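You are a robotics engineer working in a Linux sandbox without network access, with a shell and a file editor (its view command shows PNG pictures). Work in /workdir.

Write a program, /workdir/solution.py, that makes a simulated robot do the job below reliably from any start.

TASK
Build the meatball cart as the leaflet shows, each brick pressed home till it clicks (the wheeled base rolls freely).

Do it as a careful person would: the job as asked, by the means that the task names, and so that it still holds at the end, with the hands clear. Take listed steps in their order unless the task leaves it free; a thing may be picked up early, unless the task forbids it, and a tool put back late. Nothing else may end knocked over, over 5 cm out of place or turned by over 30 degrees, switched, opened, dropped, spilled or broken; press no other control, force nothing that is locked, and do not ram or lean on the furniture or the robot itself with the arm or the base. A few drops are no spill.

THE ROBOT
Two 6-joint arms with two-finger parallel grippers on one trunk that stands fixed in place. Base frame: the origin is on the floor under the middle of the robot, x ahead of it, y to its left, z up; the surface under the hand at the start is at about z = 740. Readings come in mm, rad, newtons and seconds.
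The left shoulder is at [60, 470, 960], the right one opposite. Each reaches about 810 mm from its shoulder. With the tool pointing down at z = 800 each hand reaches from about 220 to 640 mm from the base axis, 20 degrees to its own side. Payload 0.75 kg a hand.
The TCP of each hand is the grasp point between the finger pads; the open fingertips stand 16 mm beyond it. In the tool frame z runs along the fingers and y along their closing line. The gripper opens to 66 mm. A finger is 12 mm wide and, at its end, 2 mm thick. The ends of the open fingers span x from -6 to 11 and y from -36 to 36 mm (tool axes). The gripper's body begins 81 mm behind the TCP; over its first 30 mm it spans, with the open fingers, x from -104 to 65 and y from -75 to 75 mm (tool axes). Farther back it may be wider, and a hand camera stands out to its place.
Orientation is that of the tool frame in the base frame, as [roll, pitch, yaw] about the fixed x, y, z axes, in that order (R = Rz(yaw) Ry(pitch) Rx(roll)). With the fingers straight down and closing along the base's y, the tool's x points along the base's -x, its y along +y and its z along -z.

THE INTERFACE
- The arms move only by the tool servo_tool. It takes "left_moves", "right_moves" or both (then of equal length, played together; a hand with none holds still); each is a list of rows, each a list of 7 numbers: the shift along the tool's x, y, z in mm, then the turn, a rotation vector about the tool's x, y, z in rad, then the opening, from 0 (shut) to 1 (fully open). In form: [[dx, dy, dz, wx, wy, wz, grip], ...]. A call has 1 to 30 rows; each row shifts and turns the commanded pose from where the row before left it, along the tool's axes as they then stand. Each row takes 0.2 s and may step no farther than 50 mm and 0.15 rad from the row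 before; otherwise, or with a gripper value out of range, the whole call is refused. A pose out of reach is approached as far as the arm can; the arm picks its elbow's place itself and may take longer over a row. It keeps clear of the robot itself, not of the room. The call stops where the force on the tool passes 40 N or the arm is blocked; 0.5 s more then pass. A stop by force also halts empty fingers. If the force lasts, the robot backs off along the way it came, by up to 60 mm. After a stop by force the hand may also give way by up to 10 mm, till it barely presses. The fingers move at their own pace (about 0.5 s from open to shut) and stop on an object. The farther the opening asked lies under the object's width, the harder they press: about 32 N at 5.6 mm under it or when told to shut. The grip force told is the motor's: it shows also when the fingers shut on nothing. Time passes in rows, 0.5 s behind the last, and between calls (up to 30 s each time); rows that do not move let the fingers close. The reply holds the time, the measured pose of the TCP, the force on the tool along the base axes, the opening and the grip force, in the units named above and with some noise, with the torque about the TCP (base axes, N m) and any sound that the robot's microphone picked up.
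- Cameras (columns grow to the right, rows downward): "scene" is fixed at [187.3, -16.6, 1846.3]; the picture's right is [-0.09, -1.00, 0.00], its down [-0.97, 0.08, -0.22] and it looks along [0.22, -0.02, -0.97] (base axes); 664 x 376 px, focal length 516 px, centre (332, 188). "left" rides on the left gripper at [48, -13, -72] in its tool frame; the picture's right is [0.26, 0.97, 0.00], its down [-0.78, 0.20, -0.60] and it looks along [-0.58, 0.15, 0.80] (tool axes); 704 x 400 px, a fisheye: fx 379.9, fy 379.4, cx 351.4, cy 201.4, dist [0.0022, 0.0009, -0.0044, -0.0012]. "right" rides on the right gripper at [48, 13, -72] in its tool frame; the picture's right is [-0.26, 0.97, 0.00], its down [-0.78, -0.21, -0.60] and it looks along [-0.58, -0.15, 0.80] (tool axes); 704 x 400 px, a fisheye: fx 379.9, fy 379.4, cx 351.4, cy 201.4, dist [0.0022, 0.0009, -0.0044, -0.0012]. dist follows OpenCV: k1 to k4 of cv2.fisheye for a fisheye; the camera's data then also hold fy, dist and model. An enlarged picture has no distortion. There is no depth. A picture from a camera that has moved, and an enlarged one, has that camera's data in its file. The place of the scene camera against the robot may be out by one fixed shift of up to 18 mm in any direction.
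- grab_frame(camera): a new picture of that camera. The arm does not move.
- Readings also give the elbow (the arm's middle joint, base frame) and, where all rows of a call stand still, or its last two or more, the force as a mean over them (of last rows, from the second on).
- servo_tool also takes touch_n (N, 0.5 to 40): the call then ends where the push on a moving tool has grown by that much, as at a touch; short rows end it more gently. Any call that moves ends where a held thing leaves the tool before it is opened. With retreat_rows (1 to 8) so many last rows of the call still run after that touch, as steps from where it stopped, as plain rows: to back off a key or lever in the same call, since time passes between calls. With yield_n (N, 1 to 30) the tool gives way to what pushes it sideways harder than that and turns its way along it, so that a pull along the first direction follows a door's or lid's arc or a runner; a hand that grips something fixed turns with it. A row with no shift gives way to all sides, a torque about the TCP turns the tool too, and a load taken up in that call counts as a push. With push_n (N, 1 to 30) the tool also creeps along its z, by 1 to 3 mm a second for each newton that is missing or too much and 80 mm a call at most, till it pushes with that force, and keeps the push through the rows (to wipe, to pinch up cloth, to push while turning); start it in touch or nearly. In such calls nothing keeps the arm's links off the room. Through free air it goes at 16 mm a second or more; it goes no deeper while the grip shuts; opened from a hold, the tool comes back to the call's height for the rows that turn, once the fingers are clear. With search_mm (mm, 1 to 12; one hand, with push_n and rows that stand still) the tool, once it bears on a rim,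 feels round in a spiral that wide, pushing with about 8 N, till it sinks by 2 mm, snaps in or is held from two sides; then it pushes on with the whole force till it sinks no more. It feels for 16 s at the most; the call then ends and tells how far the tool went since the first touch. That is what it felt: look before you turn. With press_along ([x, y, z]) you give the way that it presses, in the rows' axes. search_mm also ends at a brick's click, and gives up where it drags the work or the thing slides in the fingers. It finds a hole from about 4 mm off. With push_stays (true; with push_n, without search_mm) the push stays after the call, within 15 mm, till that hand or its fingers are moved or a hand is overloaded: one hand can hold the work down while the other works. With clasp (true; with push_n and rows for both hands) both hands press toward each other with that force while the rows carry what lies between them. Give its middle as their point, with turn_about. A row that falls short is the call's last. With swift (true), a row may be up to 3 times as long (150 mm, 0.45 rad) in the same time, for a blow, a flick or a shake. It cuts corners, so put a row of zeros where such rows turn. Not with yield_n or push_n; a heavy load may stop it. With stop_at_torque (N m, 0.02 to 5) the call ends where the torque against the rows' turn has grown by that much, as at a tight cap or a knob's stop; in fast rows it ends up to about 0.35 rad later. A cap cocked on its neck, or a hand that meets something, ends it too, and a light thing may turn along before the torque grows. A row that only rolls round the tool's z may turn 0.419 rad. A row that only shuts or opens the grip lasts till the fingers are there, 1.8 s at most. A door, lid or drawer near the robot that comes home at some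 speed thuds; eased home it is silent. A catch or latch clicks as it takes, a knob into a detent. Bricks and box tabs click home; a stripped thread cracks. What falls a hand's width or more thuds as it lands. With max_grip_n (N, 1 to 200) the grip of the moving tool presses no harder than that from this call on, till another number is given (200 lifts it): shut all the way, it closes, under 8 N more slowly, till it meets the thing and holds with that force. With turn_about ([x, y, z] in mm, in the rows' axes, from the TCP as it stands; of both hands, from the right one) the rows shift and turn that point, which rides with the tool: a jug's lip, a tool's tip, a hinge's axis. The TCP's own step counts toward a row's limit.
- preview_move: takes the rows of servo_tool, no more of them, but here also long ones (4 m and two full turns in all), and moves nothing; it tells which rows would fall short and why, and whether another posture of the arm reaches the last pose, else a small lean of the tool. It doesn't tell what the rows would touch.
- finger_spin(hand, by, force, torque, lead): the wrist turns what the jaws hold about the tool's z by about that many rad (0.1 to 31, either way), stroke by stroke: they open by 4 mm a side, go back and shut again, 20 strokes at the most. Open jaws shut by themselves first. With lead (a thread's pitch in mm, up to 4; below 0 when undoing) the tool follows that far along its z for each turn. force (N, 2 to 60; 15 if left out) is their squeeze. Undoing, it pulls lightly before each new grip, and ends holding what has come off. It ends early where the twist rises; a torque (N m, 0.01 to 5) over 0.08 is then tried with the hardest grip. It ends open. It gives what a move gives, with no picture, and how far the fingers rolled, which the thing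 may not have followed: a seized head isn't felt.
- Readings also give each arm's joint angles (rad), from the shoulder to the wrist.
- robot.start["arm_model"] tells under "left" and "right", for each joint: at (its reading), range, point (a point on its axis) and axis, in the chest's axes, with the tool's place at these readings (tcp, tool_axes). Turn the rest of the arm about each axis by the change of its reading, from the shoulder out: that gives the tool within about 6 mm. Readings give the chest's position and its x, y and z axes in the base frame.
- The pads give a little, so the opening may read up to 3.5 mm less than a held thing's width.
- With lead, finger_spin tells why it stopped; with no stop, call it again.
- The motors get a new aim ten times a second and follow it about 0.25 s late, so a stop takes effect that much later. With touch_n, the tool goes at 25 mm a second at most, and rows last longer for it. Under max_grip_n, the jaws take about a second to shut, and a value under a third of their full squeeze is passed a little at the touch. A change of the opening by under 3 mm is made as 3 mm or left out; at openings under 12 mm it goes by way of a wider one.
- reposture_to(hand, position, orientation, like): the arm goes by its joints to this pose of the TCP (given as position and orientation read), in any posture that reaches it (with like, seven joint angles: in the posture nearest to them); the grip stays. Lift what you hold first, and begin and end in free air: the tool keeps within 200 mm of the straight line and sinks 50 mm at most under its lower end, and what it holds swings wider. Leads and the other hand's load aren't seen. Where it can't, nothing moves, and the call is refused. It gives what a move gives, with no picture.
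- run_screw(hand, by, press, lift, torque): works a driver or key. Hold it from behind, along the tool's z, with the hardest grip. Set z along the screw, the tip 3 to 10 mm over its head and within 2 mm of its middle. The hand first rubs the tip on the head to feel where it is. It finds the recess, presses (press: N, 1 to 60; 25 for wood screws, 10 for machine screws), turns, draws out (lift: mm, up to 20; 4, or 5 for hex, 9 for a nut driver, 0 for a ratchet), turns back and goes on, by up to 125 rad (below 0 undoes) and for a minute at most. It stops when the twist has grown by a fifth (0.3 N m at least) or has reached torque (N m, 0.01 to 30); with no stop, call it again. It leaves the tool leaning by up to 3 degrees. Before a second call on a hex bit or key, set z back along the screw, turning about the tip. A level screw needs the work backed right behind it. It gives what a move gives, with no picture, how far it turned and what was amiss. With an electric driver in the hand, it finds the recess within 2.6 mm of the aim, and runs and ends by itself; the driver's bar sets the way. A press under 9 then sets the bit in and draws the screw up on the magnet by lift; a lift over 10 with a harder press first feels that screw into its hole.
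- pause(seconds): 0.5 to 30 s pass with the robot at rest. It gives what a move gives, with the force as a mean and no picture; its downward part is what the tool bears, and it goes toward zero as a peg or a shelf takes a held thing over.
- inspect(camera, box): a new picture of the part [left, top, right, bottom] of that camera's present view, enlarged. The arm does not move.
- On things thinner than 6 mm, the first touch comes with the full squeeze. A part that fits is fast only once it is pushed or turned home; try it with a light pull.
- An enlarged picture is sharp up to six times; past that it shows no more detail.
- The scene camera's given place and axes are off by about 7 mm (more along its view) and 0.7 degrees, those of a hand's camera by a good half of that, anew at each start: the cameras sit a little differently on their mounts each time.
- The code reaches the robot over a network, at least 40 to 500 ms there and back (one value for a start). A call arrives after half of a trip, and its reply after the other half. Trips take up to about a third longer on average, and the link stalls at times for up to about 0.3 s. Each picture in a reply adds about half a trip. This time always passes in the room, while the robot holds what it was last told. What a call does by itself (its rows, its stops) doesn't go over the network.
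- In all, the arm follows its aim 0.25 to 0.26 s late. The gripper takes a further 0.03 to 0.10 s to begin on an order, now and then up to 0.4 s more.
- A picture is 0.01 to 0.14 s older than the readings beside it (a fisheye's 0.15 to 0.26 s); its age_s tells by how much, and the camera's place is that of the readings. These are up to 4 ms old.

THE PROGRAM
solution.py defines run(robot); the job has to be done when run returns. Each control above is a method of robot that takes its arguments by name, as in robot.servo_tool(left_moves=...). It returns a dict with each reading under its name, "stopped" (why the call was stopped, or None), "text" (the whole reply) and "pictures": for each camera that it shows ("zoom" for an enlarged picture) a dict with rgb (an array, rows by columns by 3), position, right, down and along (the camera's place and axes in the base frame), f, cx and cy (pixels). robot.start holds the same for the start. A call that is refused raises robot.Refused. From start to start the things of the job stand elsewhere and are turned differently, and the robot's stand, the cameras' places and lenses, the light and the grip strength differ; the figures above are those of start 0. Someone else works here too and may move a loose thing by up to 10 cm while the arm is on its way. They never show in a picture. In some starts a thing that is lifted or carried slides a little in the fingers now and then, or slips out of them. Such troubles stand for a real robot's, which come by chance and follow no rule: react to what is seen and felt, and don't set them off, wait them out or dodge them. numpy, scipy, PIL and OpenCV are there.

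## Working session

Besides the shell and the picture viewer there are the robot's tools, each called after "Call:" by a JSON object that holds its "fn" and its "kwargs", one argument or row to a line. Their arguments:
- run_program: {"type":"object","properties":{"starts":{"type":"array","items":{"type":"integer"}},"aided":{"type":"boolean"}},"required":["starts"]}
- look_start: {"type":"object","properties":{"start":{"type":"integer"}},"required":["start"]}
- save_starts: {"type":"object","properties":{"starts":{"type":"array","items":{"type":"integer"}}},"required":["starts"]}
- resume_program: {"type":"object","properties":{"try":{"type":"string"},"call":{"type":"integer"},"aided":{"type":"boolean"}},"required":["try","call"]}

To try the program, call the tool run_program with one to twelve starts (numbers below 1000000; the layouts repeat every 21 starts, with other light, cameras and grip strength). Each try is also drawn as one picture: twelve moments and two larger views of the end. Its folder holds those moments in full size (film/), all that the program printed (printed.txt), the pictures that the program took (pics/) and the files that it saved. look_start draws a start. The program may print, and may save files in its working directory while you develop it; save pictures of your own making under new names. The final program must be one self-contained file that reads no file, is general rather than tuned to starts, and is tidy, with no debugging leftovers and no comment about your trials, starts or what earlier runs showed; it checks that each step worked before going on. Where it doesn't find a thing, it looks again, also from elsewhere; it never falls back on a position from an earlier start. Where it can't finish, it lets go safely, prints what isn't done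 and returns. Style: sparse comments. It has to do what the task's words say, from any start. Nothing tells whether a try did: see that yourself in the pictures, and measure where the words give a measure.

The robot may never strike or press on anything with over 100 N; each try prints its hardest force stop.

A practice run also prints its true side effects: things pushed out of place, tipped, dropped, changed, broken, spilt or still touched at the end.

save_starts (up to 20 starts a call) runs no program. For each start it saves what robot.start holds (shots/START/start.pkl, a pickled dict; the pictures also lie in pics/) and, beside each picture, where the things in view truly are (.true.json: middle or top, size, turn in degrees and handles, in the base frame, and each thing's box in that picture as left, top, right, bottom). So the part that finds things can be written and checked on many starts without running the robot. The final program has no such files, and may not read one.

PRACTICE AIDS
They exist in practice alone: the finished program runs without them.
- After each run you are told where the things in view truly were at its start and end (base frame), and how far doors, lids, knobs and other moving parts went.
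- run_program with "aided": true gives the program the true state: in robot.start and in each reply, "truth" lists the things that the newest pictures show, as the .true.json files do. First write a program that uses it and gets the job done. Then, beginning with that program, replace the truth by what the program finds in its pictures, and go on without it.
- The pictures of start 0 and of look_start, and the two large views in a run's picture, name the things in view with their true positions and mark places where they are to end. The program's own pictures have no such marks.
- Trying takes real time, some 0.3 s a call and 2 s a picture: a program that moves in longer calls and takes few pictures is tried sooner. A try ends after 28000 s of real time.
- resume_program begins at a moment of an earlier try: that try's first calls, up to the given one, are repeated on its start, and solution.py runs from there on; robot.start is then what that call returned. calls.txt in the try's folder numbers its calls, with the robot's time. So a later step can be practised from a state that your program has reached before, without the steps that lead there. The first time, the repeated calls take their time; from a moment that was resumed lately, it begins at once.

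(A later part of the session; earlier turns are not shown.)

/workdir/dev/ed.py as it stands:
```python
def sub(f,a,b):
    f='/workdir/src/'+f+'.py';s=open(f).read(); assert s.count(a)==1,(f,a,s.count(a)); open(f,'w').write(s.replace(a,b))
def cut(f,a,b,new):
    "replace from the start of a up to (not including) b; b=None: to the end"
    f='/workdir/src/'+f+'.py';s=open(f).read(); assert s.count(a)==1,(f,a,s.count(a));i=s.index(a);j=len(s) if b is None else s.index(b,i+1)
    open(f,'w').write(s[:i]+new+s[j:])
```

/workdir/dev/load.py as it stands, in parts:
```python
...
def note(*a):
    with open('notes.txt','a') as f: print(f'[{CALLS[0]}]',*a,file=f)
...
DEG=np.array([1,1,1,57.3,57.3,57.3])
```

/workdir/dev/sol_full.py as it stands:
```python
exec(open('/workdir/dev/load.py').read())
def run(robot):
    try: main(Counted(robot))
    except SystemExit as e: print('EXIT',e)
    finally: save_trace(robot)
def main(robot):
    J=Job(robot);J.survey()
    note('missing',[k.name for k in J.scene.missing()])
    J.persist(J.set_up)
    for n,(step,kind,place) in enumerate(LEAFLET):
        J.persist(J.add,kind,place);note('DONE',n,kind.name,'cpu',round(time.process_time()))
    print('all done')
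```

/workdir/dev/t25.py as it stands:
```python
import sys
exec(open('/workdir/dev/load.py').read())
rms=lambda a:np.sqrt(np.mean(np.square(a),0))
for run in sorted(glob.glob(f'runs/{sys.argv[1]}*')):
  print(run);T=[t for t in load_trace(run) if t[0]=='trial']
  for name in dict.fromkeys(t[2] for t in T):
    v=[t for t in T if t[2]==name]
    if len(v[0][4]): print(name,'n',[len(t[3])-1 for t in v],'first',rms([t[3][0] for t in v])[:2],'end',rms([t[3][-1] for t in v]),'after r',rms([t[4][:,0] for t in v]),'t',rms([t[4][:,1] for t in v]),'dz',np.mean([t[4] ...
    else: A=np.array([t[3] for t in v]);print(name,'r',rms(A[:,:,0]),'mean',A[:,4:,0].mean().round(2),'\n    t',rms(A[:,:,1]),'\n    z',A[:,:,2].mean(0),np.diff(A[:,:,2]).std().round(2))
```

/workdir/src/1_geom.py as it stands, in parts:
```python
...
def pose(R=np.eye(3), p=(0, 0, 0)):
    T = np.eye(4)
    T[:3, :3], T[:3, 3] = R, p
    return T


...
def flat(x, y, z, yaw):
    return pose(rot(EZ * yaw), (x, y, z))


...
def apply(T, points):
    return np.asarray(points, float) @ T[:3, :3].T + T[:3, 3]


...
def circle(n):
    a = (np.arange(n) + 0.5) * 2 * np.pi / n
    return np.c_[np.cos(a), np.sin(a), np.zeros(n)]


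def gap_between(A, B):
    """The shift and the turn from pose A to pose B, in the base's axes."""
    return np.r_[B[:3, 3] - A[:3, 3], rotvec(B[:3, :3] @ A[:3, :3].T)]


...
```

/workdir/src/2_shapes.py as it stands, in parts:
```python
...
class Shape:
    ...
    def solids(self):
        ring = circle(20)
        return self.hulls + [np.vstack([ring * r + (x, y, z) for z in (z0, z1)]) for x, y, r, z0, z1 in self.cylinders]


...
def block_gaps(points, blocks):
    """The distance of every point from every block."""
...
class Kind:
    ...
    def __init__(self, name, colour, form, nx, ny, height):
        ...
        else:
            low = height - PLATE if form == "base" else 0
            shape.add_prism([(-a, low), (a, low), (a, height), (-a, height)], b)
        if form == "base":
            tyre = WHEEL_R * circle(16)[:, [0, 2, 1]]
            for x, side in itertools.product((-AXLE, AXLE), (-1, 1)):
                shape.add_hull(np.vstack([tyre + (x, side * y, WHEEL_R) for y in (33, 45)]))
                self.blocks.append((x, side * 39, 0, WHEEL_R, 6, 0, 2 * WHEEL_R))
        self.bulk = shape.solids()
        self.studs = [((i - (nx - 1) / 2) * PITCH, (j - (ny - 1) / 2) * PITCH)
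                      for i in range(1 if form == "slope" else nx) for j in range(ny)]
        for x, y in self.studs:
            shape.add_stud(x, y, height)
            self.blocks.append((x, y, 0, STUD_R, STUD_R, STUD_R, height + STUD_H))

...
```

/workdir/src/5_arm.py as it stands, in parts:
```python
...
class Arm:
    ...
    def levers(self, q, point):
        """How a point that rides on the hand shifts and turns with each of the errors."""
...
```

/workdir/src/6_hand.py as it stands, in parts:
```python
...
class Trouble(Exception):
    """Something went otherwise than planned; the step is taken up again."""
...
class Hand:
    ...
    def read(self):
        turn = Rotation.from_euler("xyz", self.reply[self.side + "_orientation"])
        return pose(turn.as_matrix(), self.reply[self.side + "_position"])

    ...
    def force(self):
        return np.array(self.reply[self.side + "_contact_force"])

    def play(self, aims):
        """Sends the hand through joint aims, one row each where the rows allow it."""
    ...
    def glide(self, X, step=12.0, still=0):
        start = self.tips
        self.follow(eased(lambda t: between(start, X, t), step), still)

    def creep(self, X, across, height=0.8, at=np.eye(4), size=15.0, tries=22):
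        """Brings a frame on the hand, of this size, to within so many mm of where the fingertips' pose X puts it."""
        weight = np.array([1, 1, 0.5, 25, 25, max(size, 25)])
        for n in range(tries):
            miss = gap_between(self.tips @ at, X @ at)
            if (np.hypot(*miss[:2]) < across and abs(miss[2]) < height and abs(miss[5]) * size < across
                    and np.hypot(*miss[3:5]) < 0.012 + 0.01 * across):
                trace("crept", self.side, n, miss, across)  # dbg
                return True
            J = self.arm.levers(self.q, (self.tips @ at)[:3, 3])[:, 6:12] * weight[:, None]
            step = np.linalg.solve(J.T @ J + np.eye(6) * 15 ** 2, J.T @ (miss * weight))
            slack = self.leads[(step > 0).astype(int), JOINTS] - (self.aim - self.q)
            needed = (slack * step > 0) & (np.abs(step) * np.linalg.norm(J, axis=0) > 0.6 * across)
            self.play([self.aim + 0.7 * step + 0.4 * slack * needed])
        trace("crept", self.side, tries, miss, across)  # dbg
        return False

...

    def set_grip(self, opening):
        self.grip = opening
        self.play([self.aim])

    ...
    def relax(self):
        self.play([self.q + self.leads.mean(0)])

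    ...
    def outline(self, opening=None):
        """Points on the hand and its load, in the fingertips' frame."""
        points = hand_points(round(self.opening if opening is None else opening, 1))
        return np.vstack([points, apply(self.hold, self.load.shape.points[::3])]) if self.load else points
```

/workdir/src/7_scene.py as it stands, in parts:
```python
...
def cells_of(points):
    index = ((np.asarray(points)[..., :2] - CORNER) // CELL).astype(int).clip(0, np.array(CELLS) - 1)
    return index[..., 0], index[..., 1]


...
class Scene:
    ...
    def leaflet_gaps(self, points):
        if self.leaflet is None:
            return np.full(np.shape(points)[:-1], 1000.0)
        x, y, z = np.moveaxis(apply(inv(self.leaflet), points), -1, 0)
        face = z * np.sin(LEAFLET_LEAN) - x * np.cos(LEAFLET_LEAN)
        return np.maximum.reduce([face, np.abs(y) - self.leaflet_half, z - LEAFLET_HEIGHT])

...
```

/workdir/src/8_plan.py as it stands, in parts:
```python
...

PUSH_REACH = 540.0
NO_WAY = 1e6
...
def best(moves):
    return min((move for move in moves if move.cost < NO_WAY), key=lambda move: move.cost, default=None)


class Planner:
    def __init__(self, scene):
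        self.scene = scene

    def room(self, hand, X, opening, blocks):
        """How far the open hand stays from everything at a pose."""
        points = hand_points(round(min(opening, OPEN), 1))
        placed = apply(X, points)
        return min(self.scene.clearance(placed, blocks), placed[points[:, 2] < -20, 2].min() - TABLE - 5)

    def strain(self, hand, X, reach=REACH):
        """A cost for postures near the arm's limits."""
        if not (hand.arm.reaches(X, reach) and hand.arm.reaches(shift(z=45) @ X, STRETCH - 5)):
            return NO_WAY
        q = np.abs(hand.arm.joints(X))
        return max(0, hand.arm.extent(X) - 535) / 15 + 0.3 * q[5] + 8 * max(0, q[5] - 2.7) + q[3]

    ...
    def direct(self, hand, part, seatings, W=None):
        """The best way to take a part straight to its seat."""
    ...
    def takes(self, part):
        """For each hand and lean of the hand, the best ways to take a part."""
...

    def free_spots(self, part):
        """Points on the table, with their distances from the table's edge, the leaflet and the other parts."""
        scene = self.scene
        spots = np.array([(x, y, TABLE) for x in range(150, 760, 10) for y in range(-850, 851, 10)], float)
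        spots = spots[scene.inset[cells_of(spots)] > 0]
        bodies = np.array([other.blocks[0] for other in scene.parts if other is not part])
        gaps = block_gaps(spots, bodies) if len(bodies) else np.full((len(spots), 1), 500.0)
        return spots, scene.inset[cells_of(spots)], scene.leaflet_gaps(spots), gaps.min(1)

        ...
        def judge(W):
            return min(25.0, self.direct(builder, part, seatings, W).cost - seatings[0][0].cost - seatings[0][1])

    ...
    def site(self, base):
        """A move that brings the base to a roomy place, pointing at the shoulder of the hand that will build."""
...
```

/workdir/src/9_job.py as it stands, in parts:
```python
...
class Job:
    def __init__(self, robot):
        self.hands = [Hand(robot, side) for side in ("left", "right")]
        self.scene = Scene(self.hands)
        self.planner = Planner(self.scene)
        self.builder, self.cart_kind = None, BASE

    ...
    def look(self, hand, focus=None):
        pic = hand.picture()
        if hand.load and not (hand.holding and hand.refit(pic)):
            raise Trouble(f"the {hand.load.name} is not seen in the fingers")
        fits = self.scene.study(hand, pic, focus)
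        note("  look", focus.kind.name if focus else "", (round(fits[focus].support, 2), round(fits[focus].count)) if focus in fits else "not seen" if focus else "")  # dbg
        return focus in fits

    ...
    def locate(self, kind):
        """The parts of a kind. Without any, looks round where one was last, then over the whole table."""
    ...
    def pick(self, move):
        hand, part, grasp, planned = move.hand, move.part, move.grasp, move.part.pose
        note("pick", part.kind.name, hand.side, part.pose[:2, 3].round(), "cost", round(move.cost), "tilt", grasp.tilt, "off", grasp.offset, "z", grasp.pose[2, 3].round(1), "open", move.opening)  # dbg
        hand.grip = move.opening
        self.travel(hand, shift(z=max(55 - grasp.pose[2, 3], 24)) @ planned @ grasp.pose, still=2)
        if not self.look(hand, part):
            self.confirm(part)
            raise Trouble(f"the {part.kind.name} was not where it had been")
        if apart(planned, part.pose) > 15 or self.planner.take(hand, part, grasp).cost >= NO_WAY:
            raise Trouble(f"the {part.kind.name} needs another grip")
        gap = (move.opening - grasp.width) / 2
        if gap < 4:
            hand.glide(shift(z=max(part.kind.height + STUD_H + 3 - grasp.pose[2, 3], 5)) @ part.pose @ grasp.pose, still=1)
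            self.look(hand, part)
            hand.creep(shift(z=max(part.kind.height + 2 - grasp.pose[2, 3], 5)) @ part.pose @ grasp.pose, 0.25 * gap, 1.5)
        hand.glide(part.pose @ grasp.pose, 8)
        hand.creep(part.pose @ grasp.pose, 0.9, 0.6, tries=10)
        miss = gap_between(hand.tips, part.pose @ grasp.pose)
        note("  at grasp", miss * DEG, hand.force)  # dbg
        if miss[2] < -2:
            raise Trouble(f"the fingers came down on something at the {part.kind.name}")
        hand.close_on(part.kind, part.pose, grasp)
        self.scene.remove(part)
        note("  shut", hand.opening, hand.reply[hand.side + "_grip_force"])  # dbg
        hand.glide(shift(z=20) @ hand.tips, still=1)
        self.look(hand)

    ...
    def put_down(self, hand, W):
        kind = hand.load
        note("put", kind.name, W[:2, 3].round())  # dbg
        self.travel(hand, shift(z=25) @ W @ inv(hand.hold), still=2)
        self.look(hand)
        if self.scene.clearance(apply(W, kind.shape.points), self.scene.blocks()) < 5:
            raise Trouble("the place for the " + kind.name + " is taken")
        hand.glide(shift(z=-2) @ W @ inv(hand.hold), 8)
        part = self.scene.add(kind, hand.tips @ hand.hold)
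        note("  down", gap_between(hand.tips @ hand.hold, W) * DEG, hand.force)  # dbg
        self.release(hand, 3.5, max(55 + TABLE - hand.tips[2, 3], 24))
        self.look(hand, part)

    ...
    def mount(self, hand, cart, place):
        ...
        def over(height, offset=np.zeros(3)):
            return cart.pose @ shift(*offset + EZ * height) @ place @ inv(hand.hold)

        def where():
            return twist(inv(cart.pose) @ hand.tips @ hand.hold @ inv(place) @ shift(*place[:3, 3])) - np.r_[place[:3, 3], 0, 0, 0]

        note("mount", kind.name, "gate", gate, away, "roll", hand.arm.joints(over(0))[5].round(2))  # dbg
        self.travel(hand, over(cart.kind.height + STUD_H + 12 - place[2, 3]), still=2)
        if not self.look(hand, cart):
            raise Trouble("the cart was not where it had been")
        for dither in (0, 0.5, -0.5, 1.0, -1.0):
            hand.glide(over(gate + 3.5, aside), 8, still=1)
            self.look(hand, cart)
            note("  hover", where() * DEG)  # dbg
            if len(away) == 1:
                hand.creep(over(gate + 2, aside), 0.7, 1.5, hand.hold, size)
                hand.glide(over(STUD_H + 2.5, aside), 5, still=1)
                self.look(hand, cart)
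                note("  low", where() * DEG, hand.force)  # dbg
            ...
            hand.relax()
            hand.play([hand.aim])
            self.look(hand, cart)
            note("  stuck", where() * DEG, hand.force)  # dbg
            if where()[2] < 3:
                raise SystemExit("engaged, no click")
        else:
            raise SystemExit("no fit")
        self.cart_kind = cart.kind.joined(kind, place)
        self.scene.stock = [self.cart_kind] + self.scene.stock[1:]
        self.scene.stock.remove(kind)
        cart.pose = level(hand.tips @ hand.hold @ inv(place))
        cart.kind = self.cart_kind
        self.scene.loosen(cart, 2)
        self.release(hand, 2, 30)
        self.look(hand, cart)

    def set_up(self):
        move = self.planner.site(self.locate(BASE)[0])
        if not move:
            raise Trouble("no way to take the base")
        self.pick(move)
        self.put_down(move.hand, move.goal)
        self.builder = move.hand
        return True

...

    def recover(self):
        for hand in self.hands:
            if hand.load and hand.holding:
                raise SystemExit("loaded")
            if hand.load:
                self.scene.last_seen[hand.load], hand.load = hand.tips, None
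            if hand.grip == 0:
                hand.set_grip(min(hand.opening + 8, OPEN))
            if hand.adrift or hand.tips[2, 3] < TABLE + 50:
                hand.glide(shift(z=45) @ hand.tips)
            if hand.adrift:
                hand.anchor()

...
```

Call:
{"fn": "run_program", "kwargs": {
  "starts": [2,18]
}}

```text
start 2: the program ran to its end; ended at 862 s after 825 calls; force stops 0; side effects: none; picture: runs/016_start2/film.png
truly, at the start (base frame, mm): dark grey wheeled base middle [443.0, -74.0, 758.0], turned -68.0 degrees; blue two-by-four brick middle [296.0, -195.0, 752.0], turned -151.0 degrees; blue two-by-four brick middle [547.0, 230.0, 752.0], turned 74.0 degrees; white one-by-four brick middle [443.0, 196.0, 752.0], turned 169.0 degrees; light green round brick middle [394.0, -291.0, 752.0], turned 14.0 degrees; yellow three-by-four building plate middle [411.0, -640.0, 745.0], turned -149.0 degrees; yellow three-by-four building plate middle [395.0, 127.0, 745.0], turned 72.0 degrees; grey round brick middle [473.0, -390.0, 752.0], turned -104.0 degrees; black two-by-two building plate middle [576.0, -210.0, 745.0], turned 111.0 degrees; orange two-by-two brick middle [565.0, 4.0, 752.0], turned 146.0 degrees; white round brick middle [326.0, -319.0, 752.0], turned 134.0 degrees; red round brick middle [555.0, 148.0, 752.0], turned 0.0 degrees; brown round brick middle [230.0, 12.0, 752.0], turned -25.0 degrees; white one-by-four window frame middle [292.0, 2.0, 761.0], turned 26.0 degrees; white one-by-four window frame middle [451.0, -200.0, 761.0], turned 120.0 degrees; red two-by-eight building plate middle [579.0, -352.0, 745.0], turned 23.0 degrees
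truly, at the end (base frame, mm): dark grey wheeled base middle [443.0, -74.0, 758.0], turned -68.0 degrees; blue two-by-four brick middle [296.0, -195.0, 752.0], turned -151.0 degrees; blue two-by-four brick middle [547.0, 230.0, 752.0], turned 74.0 degrees; white one-by-four brick middle [443.0, 196.0, 752.0], turned 169.0 degrees; light green round brick middle [394.0, -291.0, 752.0], turned 14.0 degrees; yellow three-by-four building plate middle [411.0, -640.0, 745.0], turned -149.0 degrees; yellow three-by-four building plate middle [395.0, 127.0, 745.0], turned 72.0 degrees; grey round brick middle [473.0, -390.0, 752.0], turned -104.0 degrees; black two-by-two building plate middle [576.0, -210.0, 745.0], turned 111.0 degrees; orange two-by-two brick middle [565.0, 4.0, 752.0], turned 146.0 degrees; white round brick middle [326.0, -319.0, 752.0], turned 134.0 degrees; red round brick middle [555.0, 148.0, 752.0], turned 0.0 degrees; brown round brick middle [230.0, 12.0, 752.0], turned -25.0 degrees; white one-by-four window frame middle [292.0, 2.0, 761.0], turned 26.0 degrees; white one-by-four window frame middle [451.0, -200.0, 761.0], turned 120.0 degrees; red two-by-eight building plate middle [579.0, -352.0, 745.0], turned 23.0 degrees

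start 18: the program ran to its end; ended at 882 s after 868 calls; force stops 0; side effects: none; picture: runs/016_start18/film.png
truly, at the start (base frame, mm): dark grey wheeled base middle [407.0, 156.0, 758.0], turned -76.0 degrees; blue two-by-four brick middle [271.0, 44.0, 752.0], turned 149.0 degrees; blue two-by-four brick middle [455.0, 454.0, 752.0], turned -25.0 degrees; white one-by-four brick middle [503.0, 316.0, 752.0], turned 105.0 degrees; light green round brick middle [288.0, -22.0, 752.0], turned 113.0 degrees; yellow three-by-four building plate middle [324.0, -352.0, 745.0], turned 168.0 degrees; yellow three-by-four building plate middle [343.0, 586.0, 745.0], turned -101.0 degrees; grey round brick middle [534.0, -186.0, 752.0], turned -175.0 degrees; black two-by-two building plate middle [391.0, -226.0, 745.0], turned 134.0 degrees; orange two-by-two brick middle [543.0, 17.0, 752.0], turned -99.0 degrees; white round brick middle [459.0, -264.0, 752.0], turned -68.0 degrees; red round brick middle [418.0, 557.0, 752.0], turned -128.0 degrees; brown round brick middle [305.0, 189.0, 752.0], turned 147.0 degrees; white one-by-four window frame middle [434.0, 335.0, 761.0], turned -12.0 degrees; white one-by-four window frame middle [239.0, -362.0, 761.0], turned -46.0 degrees; red two-by-eight building plate middle [408.0, -44.0, 745.0], turned -60.0 degrees
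truly, at the end (base frame, mm): dark grey wheeled base middle [407.0, 156.0, 758.0], turned -76.0 degrees; blue two-by-four brick middle [271.0, 44.0, 752.0], turned 149.0 degrees; blue two-by-four brick middle [455.0, 454.0, 752.0], turned -25.0 degrees; white one-by-four brick middle [503.0, 316.0, 752.0], turned 105.0 degrees; light green round brick middle [288.0, -22.0, 752.0], turned 113.0 degrees; yellow three-by-four building plate middle [324.0, -352.0, 745.0], turned 168.0 degrees; yellow three-by-four building plate middle [343.0, 586.0, 745.0], turned -101.0 degrees; grey round brick middle [534.0, -186.0, 752.0], turned -175.0 degrees; black two-by-two building plate middle [391.0, -226.0, 745.0], turned 134.0 degrees; orange two-by-two brick middle [543.0, 17.0, 752.0], turned -99.0 degrees; white round brick middle [459.0, -264.0, 752.0], turned -68.0 degrees; red round brick middle [418.0, 557.0, 752.0], turned -128.0 degrees; brown round brick middle [305.0, 189.0, 752.0], turned 147.0 degrees; white one-by-four window frame middle [434.0, 335.0, 761.0], turned -12.0 degrees; white one-by-four window frame middle [239.0, -362.0, 761.0], turned -46.0 degrees; red two-by-eight building plate middle [408.0, -44.0, 745.0], turned -60.0 degrees
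```

```bash
cd /workdir; python3 dev/t25.py 016
```

```text
runs/016_start18
dls.7 n [7, 5, 4, 9, 13, 1, 8, 13, 1, 4, 11, 1] first [0.85 0.59] end [0.22 0.32 3.07] after r [0.53 0.57 1.02] t [0.45 0.45 0.63] dz [0.6  1.6  2.62]
cart.7 n [7, 2, 13, 5, 11, 13, 1, 3, 9, 8, 8, 2] first [0.94 0.45] end [0.18 0.32 3.73] after r [1.06 1.12 1.7 ] t [0.33 0.3  0.35] dz [0.69 1.55 2.51]
dls1 n [8, 3, 1, 5, 13, 13, 13, 12, 11, 12, 1, 13] first [0.89 0.99] end [0.5  0.36 3.88] after r [0.92 1.15 1.08] t [0.37 0.46 0.39] dz [0.13 0.58 1.93]
cartgrow n [13, 2, 11, 11, 2, 5, 3, 1, 13, 6, 13, 8] first [0.77 0.69] end [0.34 0.26 4.91] after r [1.09 1.02 1.05] t [0.35 0.64 0.79] dz [0.47 1.18 1.85]
fallcart r [0.95 1.12 1.33 0.99 0.85 1.05 1.63 1.16 0.74] mean -0.21 
    t [0.71 0.64 0.58 0.45 0.53 0.45 0.54 0.6  0.58] 
    z [-7.9  -5.9  -3.99 -2.61 -1.55 -0.31  1.07  2.2   3.41] 0.85
falldls r [0.96 1.24 1.3  1.13 0.84 0.77 0.98 1.4  0.85] mean -0.36 
    t [0.91 0.79 0.54 0.54 0.46 0.5  0.45 0.46 0.53] 
    z [-7.87 -5.94 -4.19 -2.5  -1.16 -0.2   0.59  1.56  2.93] 0.79
runs/016_start2
dls.7 n [9, 13, 6, 1, 3, 7, 13, 1, 13, 7, 2, 7] first [0.62 0.77] end [0.35 0.28 3.13] after r [0.72 1.15 1.23] t [0.54 0.64 0.66] dz [0.72 1.67 2.63]
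cart.7 n [10, 13, 13, 13, 12, 0, 2, 3, 2, 3, 1, 2] first [0.73 0.87] end [0.35 0.31 3.31] after r [0.39 0.62 1.09] t [0.46 0.48 0.47] dz [0.83 1.64 2.75]
dls1 n [1, 1, 13, 2, 1, 6, 8, 2, 9, 1, 13, 13] first [0.62 0.76] end [0.35 0.22 2.64] after r [0.55 0.9  1.13] t [0.3  0.29 0.54] dz [0.49 1.31 2.38]
cartgrow n [13, 13, 1, 3, 13, 2, 2, 13, 4, 1, 3, 13] first [0.78 0.76] end [0.43 0.5  3.44] after r [0.78 1.33 1.5 ] t [0.34 0.42 0.53] dz [0.71 1.57 2.59]
fallcart r [0.48 0.79 1.08 0.82 0.85 0.85 1.1  0.87 1.29] mean -0.12 
    t [0.76 0.66 0.71 0.65 0.55 0.52 0.54 0.44 0.48] 
    z [-7.57 -6.18 -4.42 -2.84 -1.44 -0.26  1.18  2.43  3.83] 0.75
falldls r [0.88 1.13 0.85 0.59 0.85 1.19 0.68 0.42 0.54] mean -0.13 
    t [0.65 0.67 0.65 0.72 0.53 0.49 0.56 0.8  0.71] 
    z [-8.22 -5.99 -4.38 -3.11 -2.26 -0.83  0.75  1.84  2.91] 0.95
```

```bash
cd /workdir; python3 - <<'E'
exec(open('/workdir/dev/ed.py').read())
sub('2_shapes',"""        self.bulk = shape.solids()
""","""        self.bulk = shape.solids()
        sole = [np.linspace(-h, h, int(h / 5) + 2) for h in (a, 45 if form == "base" else b)]
        self.sole = np.vstack([circle(12) * a, 0 * EZ]) if form == "round" else np.array(list(itertools.product(*sole, [0])))
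""")
sub('6_hand',"apply(self.hold, self.load.shape.points[::3])","apply(self.hold, self.load.sole)")
cut('6_hand',"    def creep(self","    def set_grip",'''    def nudge(self, miss, at, size, push=0.0):
        """Moves the aim by a small shift and turn of a frame on the hand, and adds some newtons of downward push."""
        weight = np.array([1, 1, 0.7, 40, 40, max(size, 30)])
        J = self.arm.levers(self.q, (self.tips @ at)[:3, 3])[:, 6:12]
        A = J * weight[:, None]
        self.play([self.aim + np.linalg.solve(A.T @ A + np.eye(6) * 15 ** 2, A.T @ (miss * weight)) - J[2] * GIVE * push])

    def creep(self, X, across, height=0.8, at=np.eye(4), size=15.0, tries=18):
        """Brings a frame on the hand, of this size, to within so many mm of where the fingertips' pose X puts it."""
        for n in range(tries):
            miss = gap_between(self.tips @ at, X @ at)
            if np.hypot(*miss[:2]) < across * (1 + n / tries) and abs(miss[2]) < height and abs(miss[5]) * size < across:
                break
            self.nudge(miss * (0.7, 0.7, 1.5 if miss[2] > 0 else 0.8, 0.6, 0.6, 0.7), at, size)
        note("  crept", n, gap_between(self.tips @ at, X @ at) * DEG)  # dbg

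''')
sub('8_plan',"PUSH_REACH = 540.0","PUSH_REACH = 570.0")
cut('8_plan',"    def free_spots",None,'''    def spots(self):
        """Points on the table, with their distances from its edge and from the leaflet."""
        scene = self.scene
        spots = np.array([(x, y, TABLE) for x in range(150, 760, 10) for y in range(-850, 851, 10)], float)
        spots = spots[scene.inset[cells_of(spots)] > 0]
        return spots, scene.inset[cells_of(spots)], scene.leaflet_gaps(spots)

    def set_down(self, take, spots, costs, blocks, yaws, judge, patience):
        """Completes a move with the best of some spots that the hand can serve; judge adds a cost for what follows."""
        hand, chosen = take.hand, None
        near = distances(spots, hand.arm.shoulder) < REACH + 5 + 215 * abs(np.sin(take.grasp.tilt))
        for n in np.flatnonzero(near)[np.argsort(costs[near])]:
            if patience < 0 or costs[n] >= NO_WAY or chosen and take.cost + costs[n] + 1.5 > chosen.cost:
                break
            goals = [flat(*spots[n], yaw) for yaw in yaws(spots[n])]
            strains = [self.strain(hand, W @ take.grasp.pose) for W in goals]
            for m in np.argsort(strains)[:3]:
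                if strains[m] < NO_WAY and self.room(hand, goals[m] @ take.grasp.pose, take.grasp.width + 10, blocks) > 6:
                    patience -= 1
                    move = copy.copy(take)
                    move.cost, move.goal = take.cost + costs[n] + strains[m] + judge(goals[m]), goals[m]
                    chosen = best([move, chosen or move])
        return chosen

    def transfer(self, part, judge=lambda W: 0.0, avoid=()):
        """A move that brings a part to a free spot within the building hand's reach, or at least nearer to it."""
        spots, inset, leaflet = self.spots()
        size, blocks = np.hypot(*part.kind.sole[:, :2].T).max(), self.scene.blocks(without=part)
        bodies = np.array([other.blocks[0] for other in self.scene.parts if other is not part])
        gaps = block_gaps(spots, bodies).min(1) - size
        radius = distances(spots, self.builder.arm.shoulder)
        costs = (excess(radius, 520) / 12 + excess(300, radius) / 10 + excess(45, gaps) / 5 + excess(80, inset - size) / 12
                 + distances(spots, part.pose[:3, 3]) / 200 + NO_WAY * ((gaps < 14) | (inset < size + 20) | (leaflet < size + 30)))
        for point, keep_off in [(self.site[:3, 3], berth(part.kind)), *((point, 70) for point in avoid)]:
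            spare = distances(spots, point) - size - keep_off
            costs += excess(40, spare) / 8 + NO_WAY * (spare < 5)
        yaws = np.arange(12) * np.pi / 6
        return best(self.set_down(take, spots, costs, blocks, lambda spot: yaws, judge, 8) for take in self.takes(part))

    def in_the_way(self, points):
        """For points on the table, how far inside the cart's berth there each loose part would lie."""
        parts = [part for part in self.scene.parts if part.kind.form != "base"]
        gaps = block_gaps(points, np.array([part.blocks[0] for part in parts]).reshape(-1, 7))
        return parts, np.array([berth(part.kind) for part in parts]) - gaps

    def choose_site(self, base):
        """Picks the hand that will build, and a roomy place where the base points at its shoulder."""
        spots, inset, leaflet = self.spots()
        parts, inside = self.in_the_way(spots)
        crowding = 5 * (inside > 0).sum(1) + (inside + 40).clip(0, 40).sum(1) / 25
        moves = []
        for take in self.takes(base):
            shoulder = take.hand.arm.shoulder
            radius = distances(spots, shoulder)
            far = sum(distances(part.pose[:3, 3], shoulder) > 560 for part in parts)
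            costs = (far + crowding + excess(np.abs(radius - 410), 20) / 10 + excess(150, inset) / 10 + excess(200, leaflet) / 12
                     + excess(150, np.abs(spots[:, 1]) + 0.5 * spots[:, 0] - 250) / 15 + distances(spots, base.pose[:3, 3]) / 300
                     + NO_WAY * ((radius > 485) | (inset < 95) | (leaflet < 110)))

            def yaws(spot):
                return np.arctan2(*(spot - shoulder)[1::-1]) + np.array([-0.4, 0.4, np.pi - 0.4, np.pi + 0.4])

            moves.append(self.set_down(take, spots, costs, np.zeros((0, 7)), yaws, lambda W: 0.0, 4))
        move = best(moves)
        if move:
            self.builder, self.site = move.hand, move.goal
        return move
''')
sub('8_plan',"""    return min((move for move in moves if move.cost < NO_WAY), key=lambda move: move.cost, default=None)
""",'''    return min((move for move in moves if move and move.cost < NO_WAY), key=lambda move: move.cost, default=None)


def distances(points, point):
    return np.linalg.norm((points - point)[..., :2], axis=-1)


def excess(value, limit):
    return np.maximum(value - limit, 0)


def berth(kind):
    """How far from the cart's middle a part has to lie: the late ones are taken beside a tall cart."""
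    return 130.0 if kind in (WINDOW, ROOF, RIDGE, SLOPE, LAMP) else 95.0
''')
sub('8_plan',"""        self.scene = scene
""","""        self.scene = scene
        self.builder, self.site = None, None
""")
sub('9_job',"self.builder, self.cart_kind = None, BASE","self.cart_kind = BASE")
sub('9_job',"apply(W, kind.shape.points)","apply(W, kind.sole)")
sub('9_job',"0.25 * gap, 1.5)","0.2 + 0.2 * gap, 1.0)")
sub('9_job',"hand.creep(part.pose @ grasp.pose, 0.9, 0.6, tries=10)","hand.creep(part.pose @ grasp.pose, 0.9, 0.7, tries=10)")
cut('9_job',"        for dither in","        self.cart_kind = cart.kind.joined",'''        for attempt in range(14):
            hand.glide(over(gate + 4, aside), 8, still=1)
            self.look(hand, cart)
            note("  hover", where() * DEG)  # dbg
            if len(away) == 1:
                hand.creep(over(gate + 3.5, aside), 0.8, 2, hand.hold, size)
                hand.glide(over(STUD_H + 3.5, aside), 5, still=1)
                self.look(hand, cart)
                note("  low", where() * DEG, hand.force)  # dbg
                if where()[2] > gate - 2:
                    continue
            top = STUD_H if len(away) < 2 else gate
            hand.creep(over(top + 1.8), 0.45, 1.0, hand.hold, size)
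            clicks, heights = hand.clicks, [where()[2]]
            while np.linalg.norm(hand.force) < 36 and hand.clicks == clicks:
                note("    ", where() * DEG, hand.force)  # dbg
                stalled = len(heights) > 2 and heights[-3] - heights[-1] < 0.6
                if stalled and heights[-1] > STUD_H - 1 and hand.force[2] > (22 if heights[-1] < STUD_H + 1 else 12):
                    break
                miss = gap_between(hand.tips @ hand.hold, over(0) @ hand.hold) * 0.45
                bearing = heights[-1] < top + 0.7 and len(heights) > 1 and heights[-2] - heights[-1] < 0.5
                miss[2] = -0.4 if bearing else -1.3
                hand.nudge(miss, hand.hold, size, 2.0 * bearing)
                heights.append(where()[2])
            note("    ", where() * DEG, hand.force)  # dbg
            if hand.clicks > clicks:
                break
            hand.relax()
            hand.play([hand.aim])
            self.look(hand, cart)
            note("  stuck", where() * DEG, hand.force)  # dbg
            if where()[2] < 3:
                raise SystemExit("engaged, no click")
        else:
            raise SystemExit("no fit")
''')
cut('9_job',"    def set_up(self)","    def recover",'''    def shift_part(self, move):
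        if not move:
            raise Trouble("no way to take a part")
        self.pick(move)
        self.put_down(move.hand, move.goal)

    def set_up(self):
        planner, base = self.planner, self.locate(BASE)[0]
        move = planner.choose_site(base)
        if move:
            parts, inside = planner.in_the_way(move.goal[None, :3, 3])
            if inside.max(initial=0) > 0:
                return self.shift_part(planner.transfer(parts[inside.argmax()]))
        self.shift_part(move)
        return True

    def add(self, kind, place):
        planner, parts, cart = self.planner, self.locate(kind), self.locate(self.cart_kind)[0]
        seatings = planner.seatings(planner.builder, cart, kind, place)
        move = best(planner.direct(planner.builder, part, seatings) for part in parts)
        if move:
            self.pick(move)
            self.mount(move.hand, cart, move.goal)
            return True
        least = seatings[0][0].cost + seatings[0][1]
        self.shift_part(best(planner.transfer(part, lambda W: min(25.0, planner.direct(planner.builder, part, seatings, W).cost - least))
                             for part in parts))

''')
E
cp dev/sol_full.py solution.py; cat > dev/n.sh <<'E'
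#!/bin/bash
# n.sh run [pattern to drop]
cut -c1-170 /workdir/runs/$1*/notes.txt | grep -v -E "dropped|fingers (l|r)|${2:-xxxx}" | sed -E 's/ +/ /g; s/\[ /[/g; s/ \]/]/g'
E
chmod +x dev/n.sh; python3 -c "exec(open('dev/load.py').read())"
```

```text
(no output)
```

Call:
{"fn": "run_program", "kwargs": {
  "starts": [2]
}}

```text
start 2: the program ran to its end; ended at 129 s after 88 calls; force stops 0; side effects: gerobak is still touched; picture: runs/017_start2/film.png
truly, at the start (base frame, mm): dark grey wheeled base middle [443.0, -74.0, 758.0], turned -68.0 degrees; blue two-by-four brick middle [296.0, -195.0, 752.0], turned -151.0 degrees; blue two-by-four brick middle [547.0, 230.0, 752.0], turned 74.0 degrees; white one-by-four brick middle [443.0, 196.0, 752.0], turned 169.0 degrees; light green round brick middle [394.0, -291.0, 752.0], turned 14.0 degrees; yellow three-by-four building plate middle [411.0, -640.0, 745.0], turned -149.0 degrees; yellow three-by-four building plate middle [395.0, 127.0, 745.0], turned 72.0 degrees; grey round brick middle [473.0, -390.0, 752.0], turned -104.0 degrees; black two-by-two building plate middle [576.0, -210.0, 745.0], turned 111.0 degrees; orange two-by-two brick middle [565.0, 4.0, 752.0], turned 146.0 degrees; white round brick middle [326.0, -319.0, 752.0], turned 134.0 degrees; red round brick middle [555.0, 148.0, 752.0], turned 0.0 degrees; brown round brick middle [230.0, 12.0, 752.0], turned -25.0 degrees; white one-by-four window frame middle [292.0, 2.0, 761.0], turned 26.0 degrees; white one-by-four window frame middle [451.0, -200.0, 761.0], turned 120.0 degrees; red two-by-eight building plate middle [579.0, -352.0, 745.0], turned 23.0 degrees
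truly, at the end (base frame, mm): dark grey wheeled base middle [518.0, -566.0, 758.0], turned -169.0 degrees; blue two-by-four brick middle [470.0, -575.0, 799.0], turned 101.0 degrees; blue two-by-four brick middle [547.0, 230.0, 752.0], turned 74.0 degrees; white one-by-four brick middle [443.0, 196.0, 752.0], turned 169.0 degrees; light green round brick middle [394.0, -291.0, 752.0], turned 14.0 degrees; yellow three-by-four building plate middle [411.0, -640.0, 745.0], turned -149.0 degrees; yellow three-by-four building plate middle [395.0, 127.0, 745.0], turned 72.0 degrees; grey round brick middle [473.0, -390.0, 752.0], turned -104.0 degrees; black two-by-two building plate middle [576.0, -210.0, 745.0], turned 111.0 degrees; orange two-by-two brick middle [565.0, 4.0, 752.0], turned 146.0 degrees; white round brick middle [326.0, -319.0, 752.0], turned 134.0 degrees; red round brick middle [555.0, 148.0, 752.0], turned 0.0 degrees; brown round brick middle [230.0, 12.0, 752.0], turned -25.0 degrees; white one-by-four window frame middle [292.0, 2.0, 761.0], turned 26.0 degrees; white one-by-four window frame middle [451.0, -200.0, 761.0], turned 120.0 degrees; red two-by-eight building plate middle [579.0, -352.0, 745.0], turned 23.0 degrees
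EXIT loaded
```

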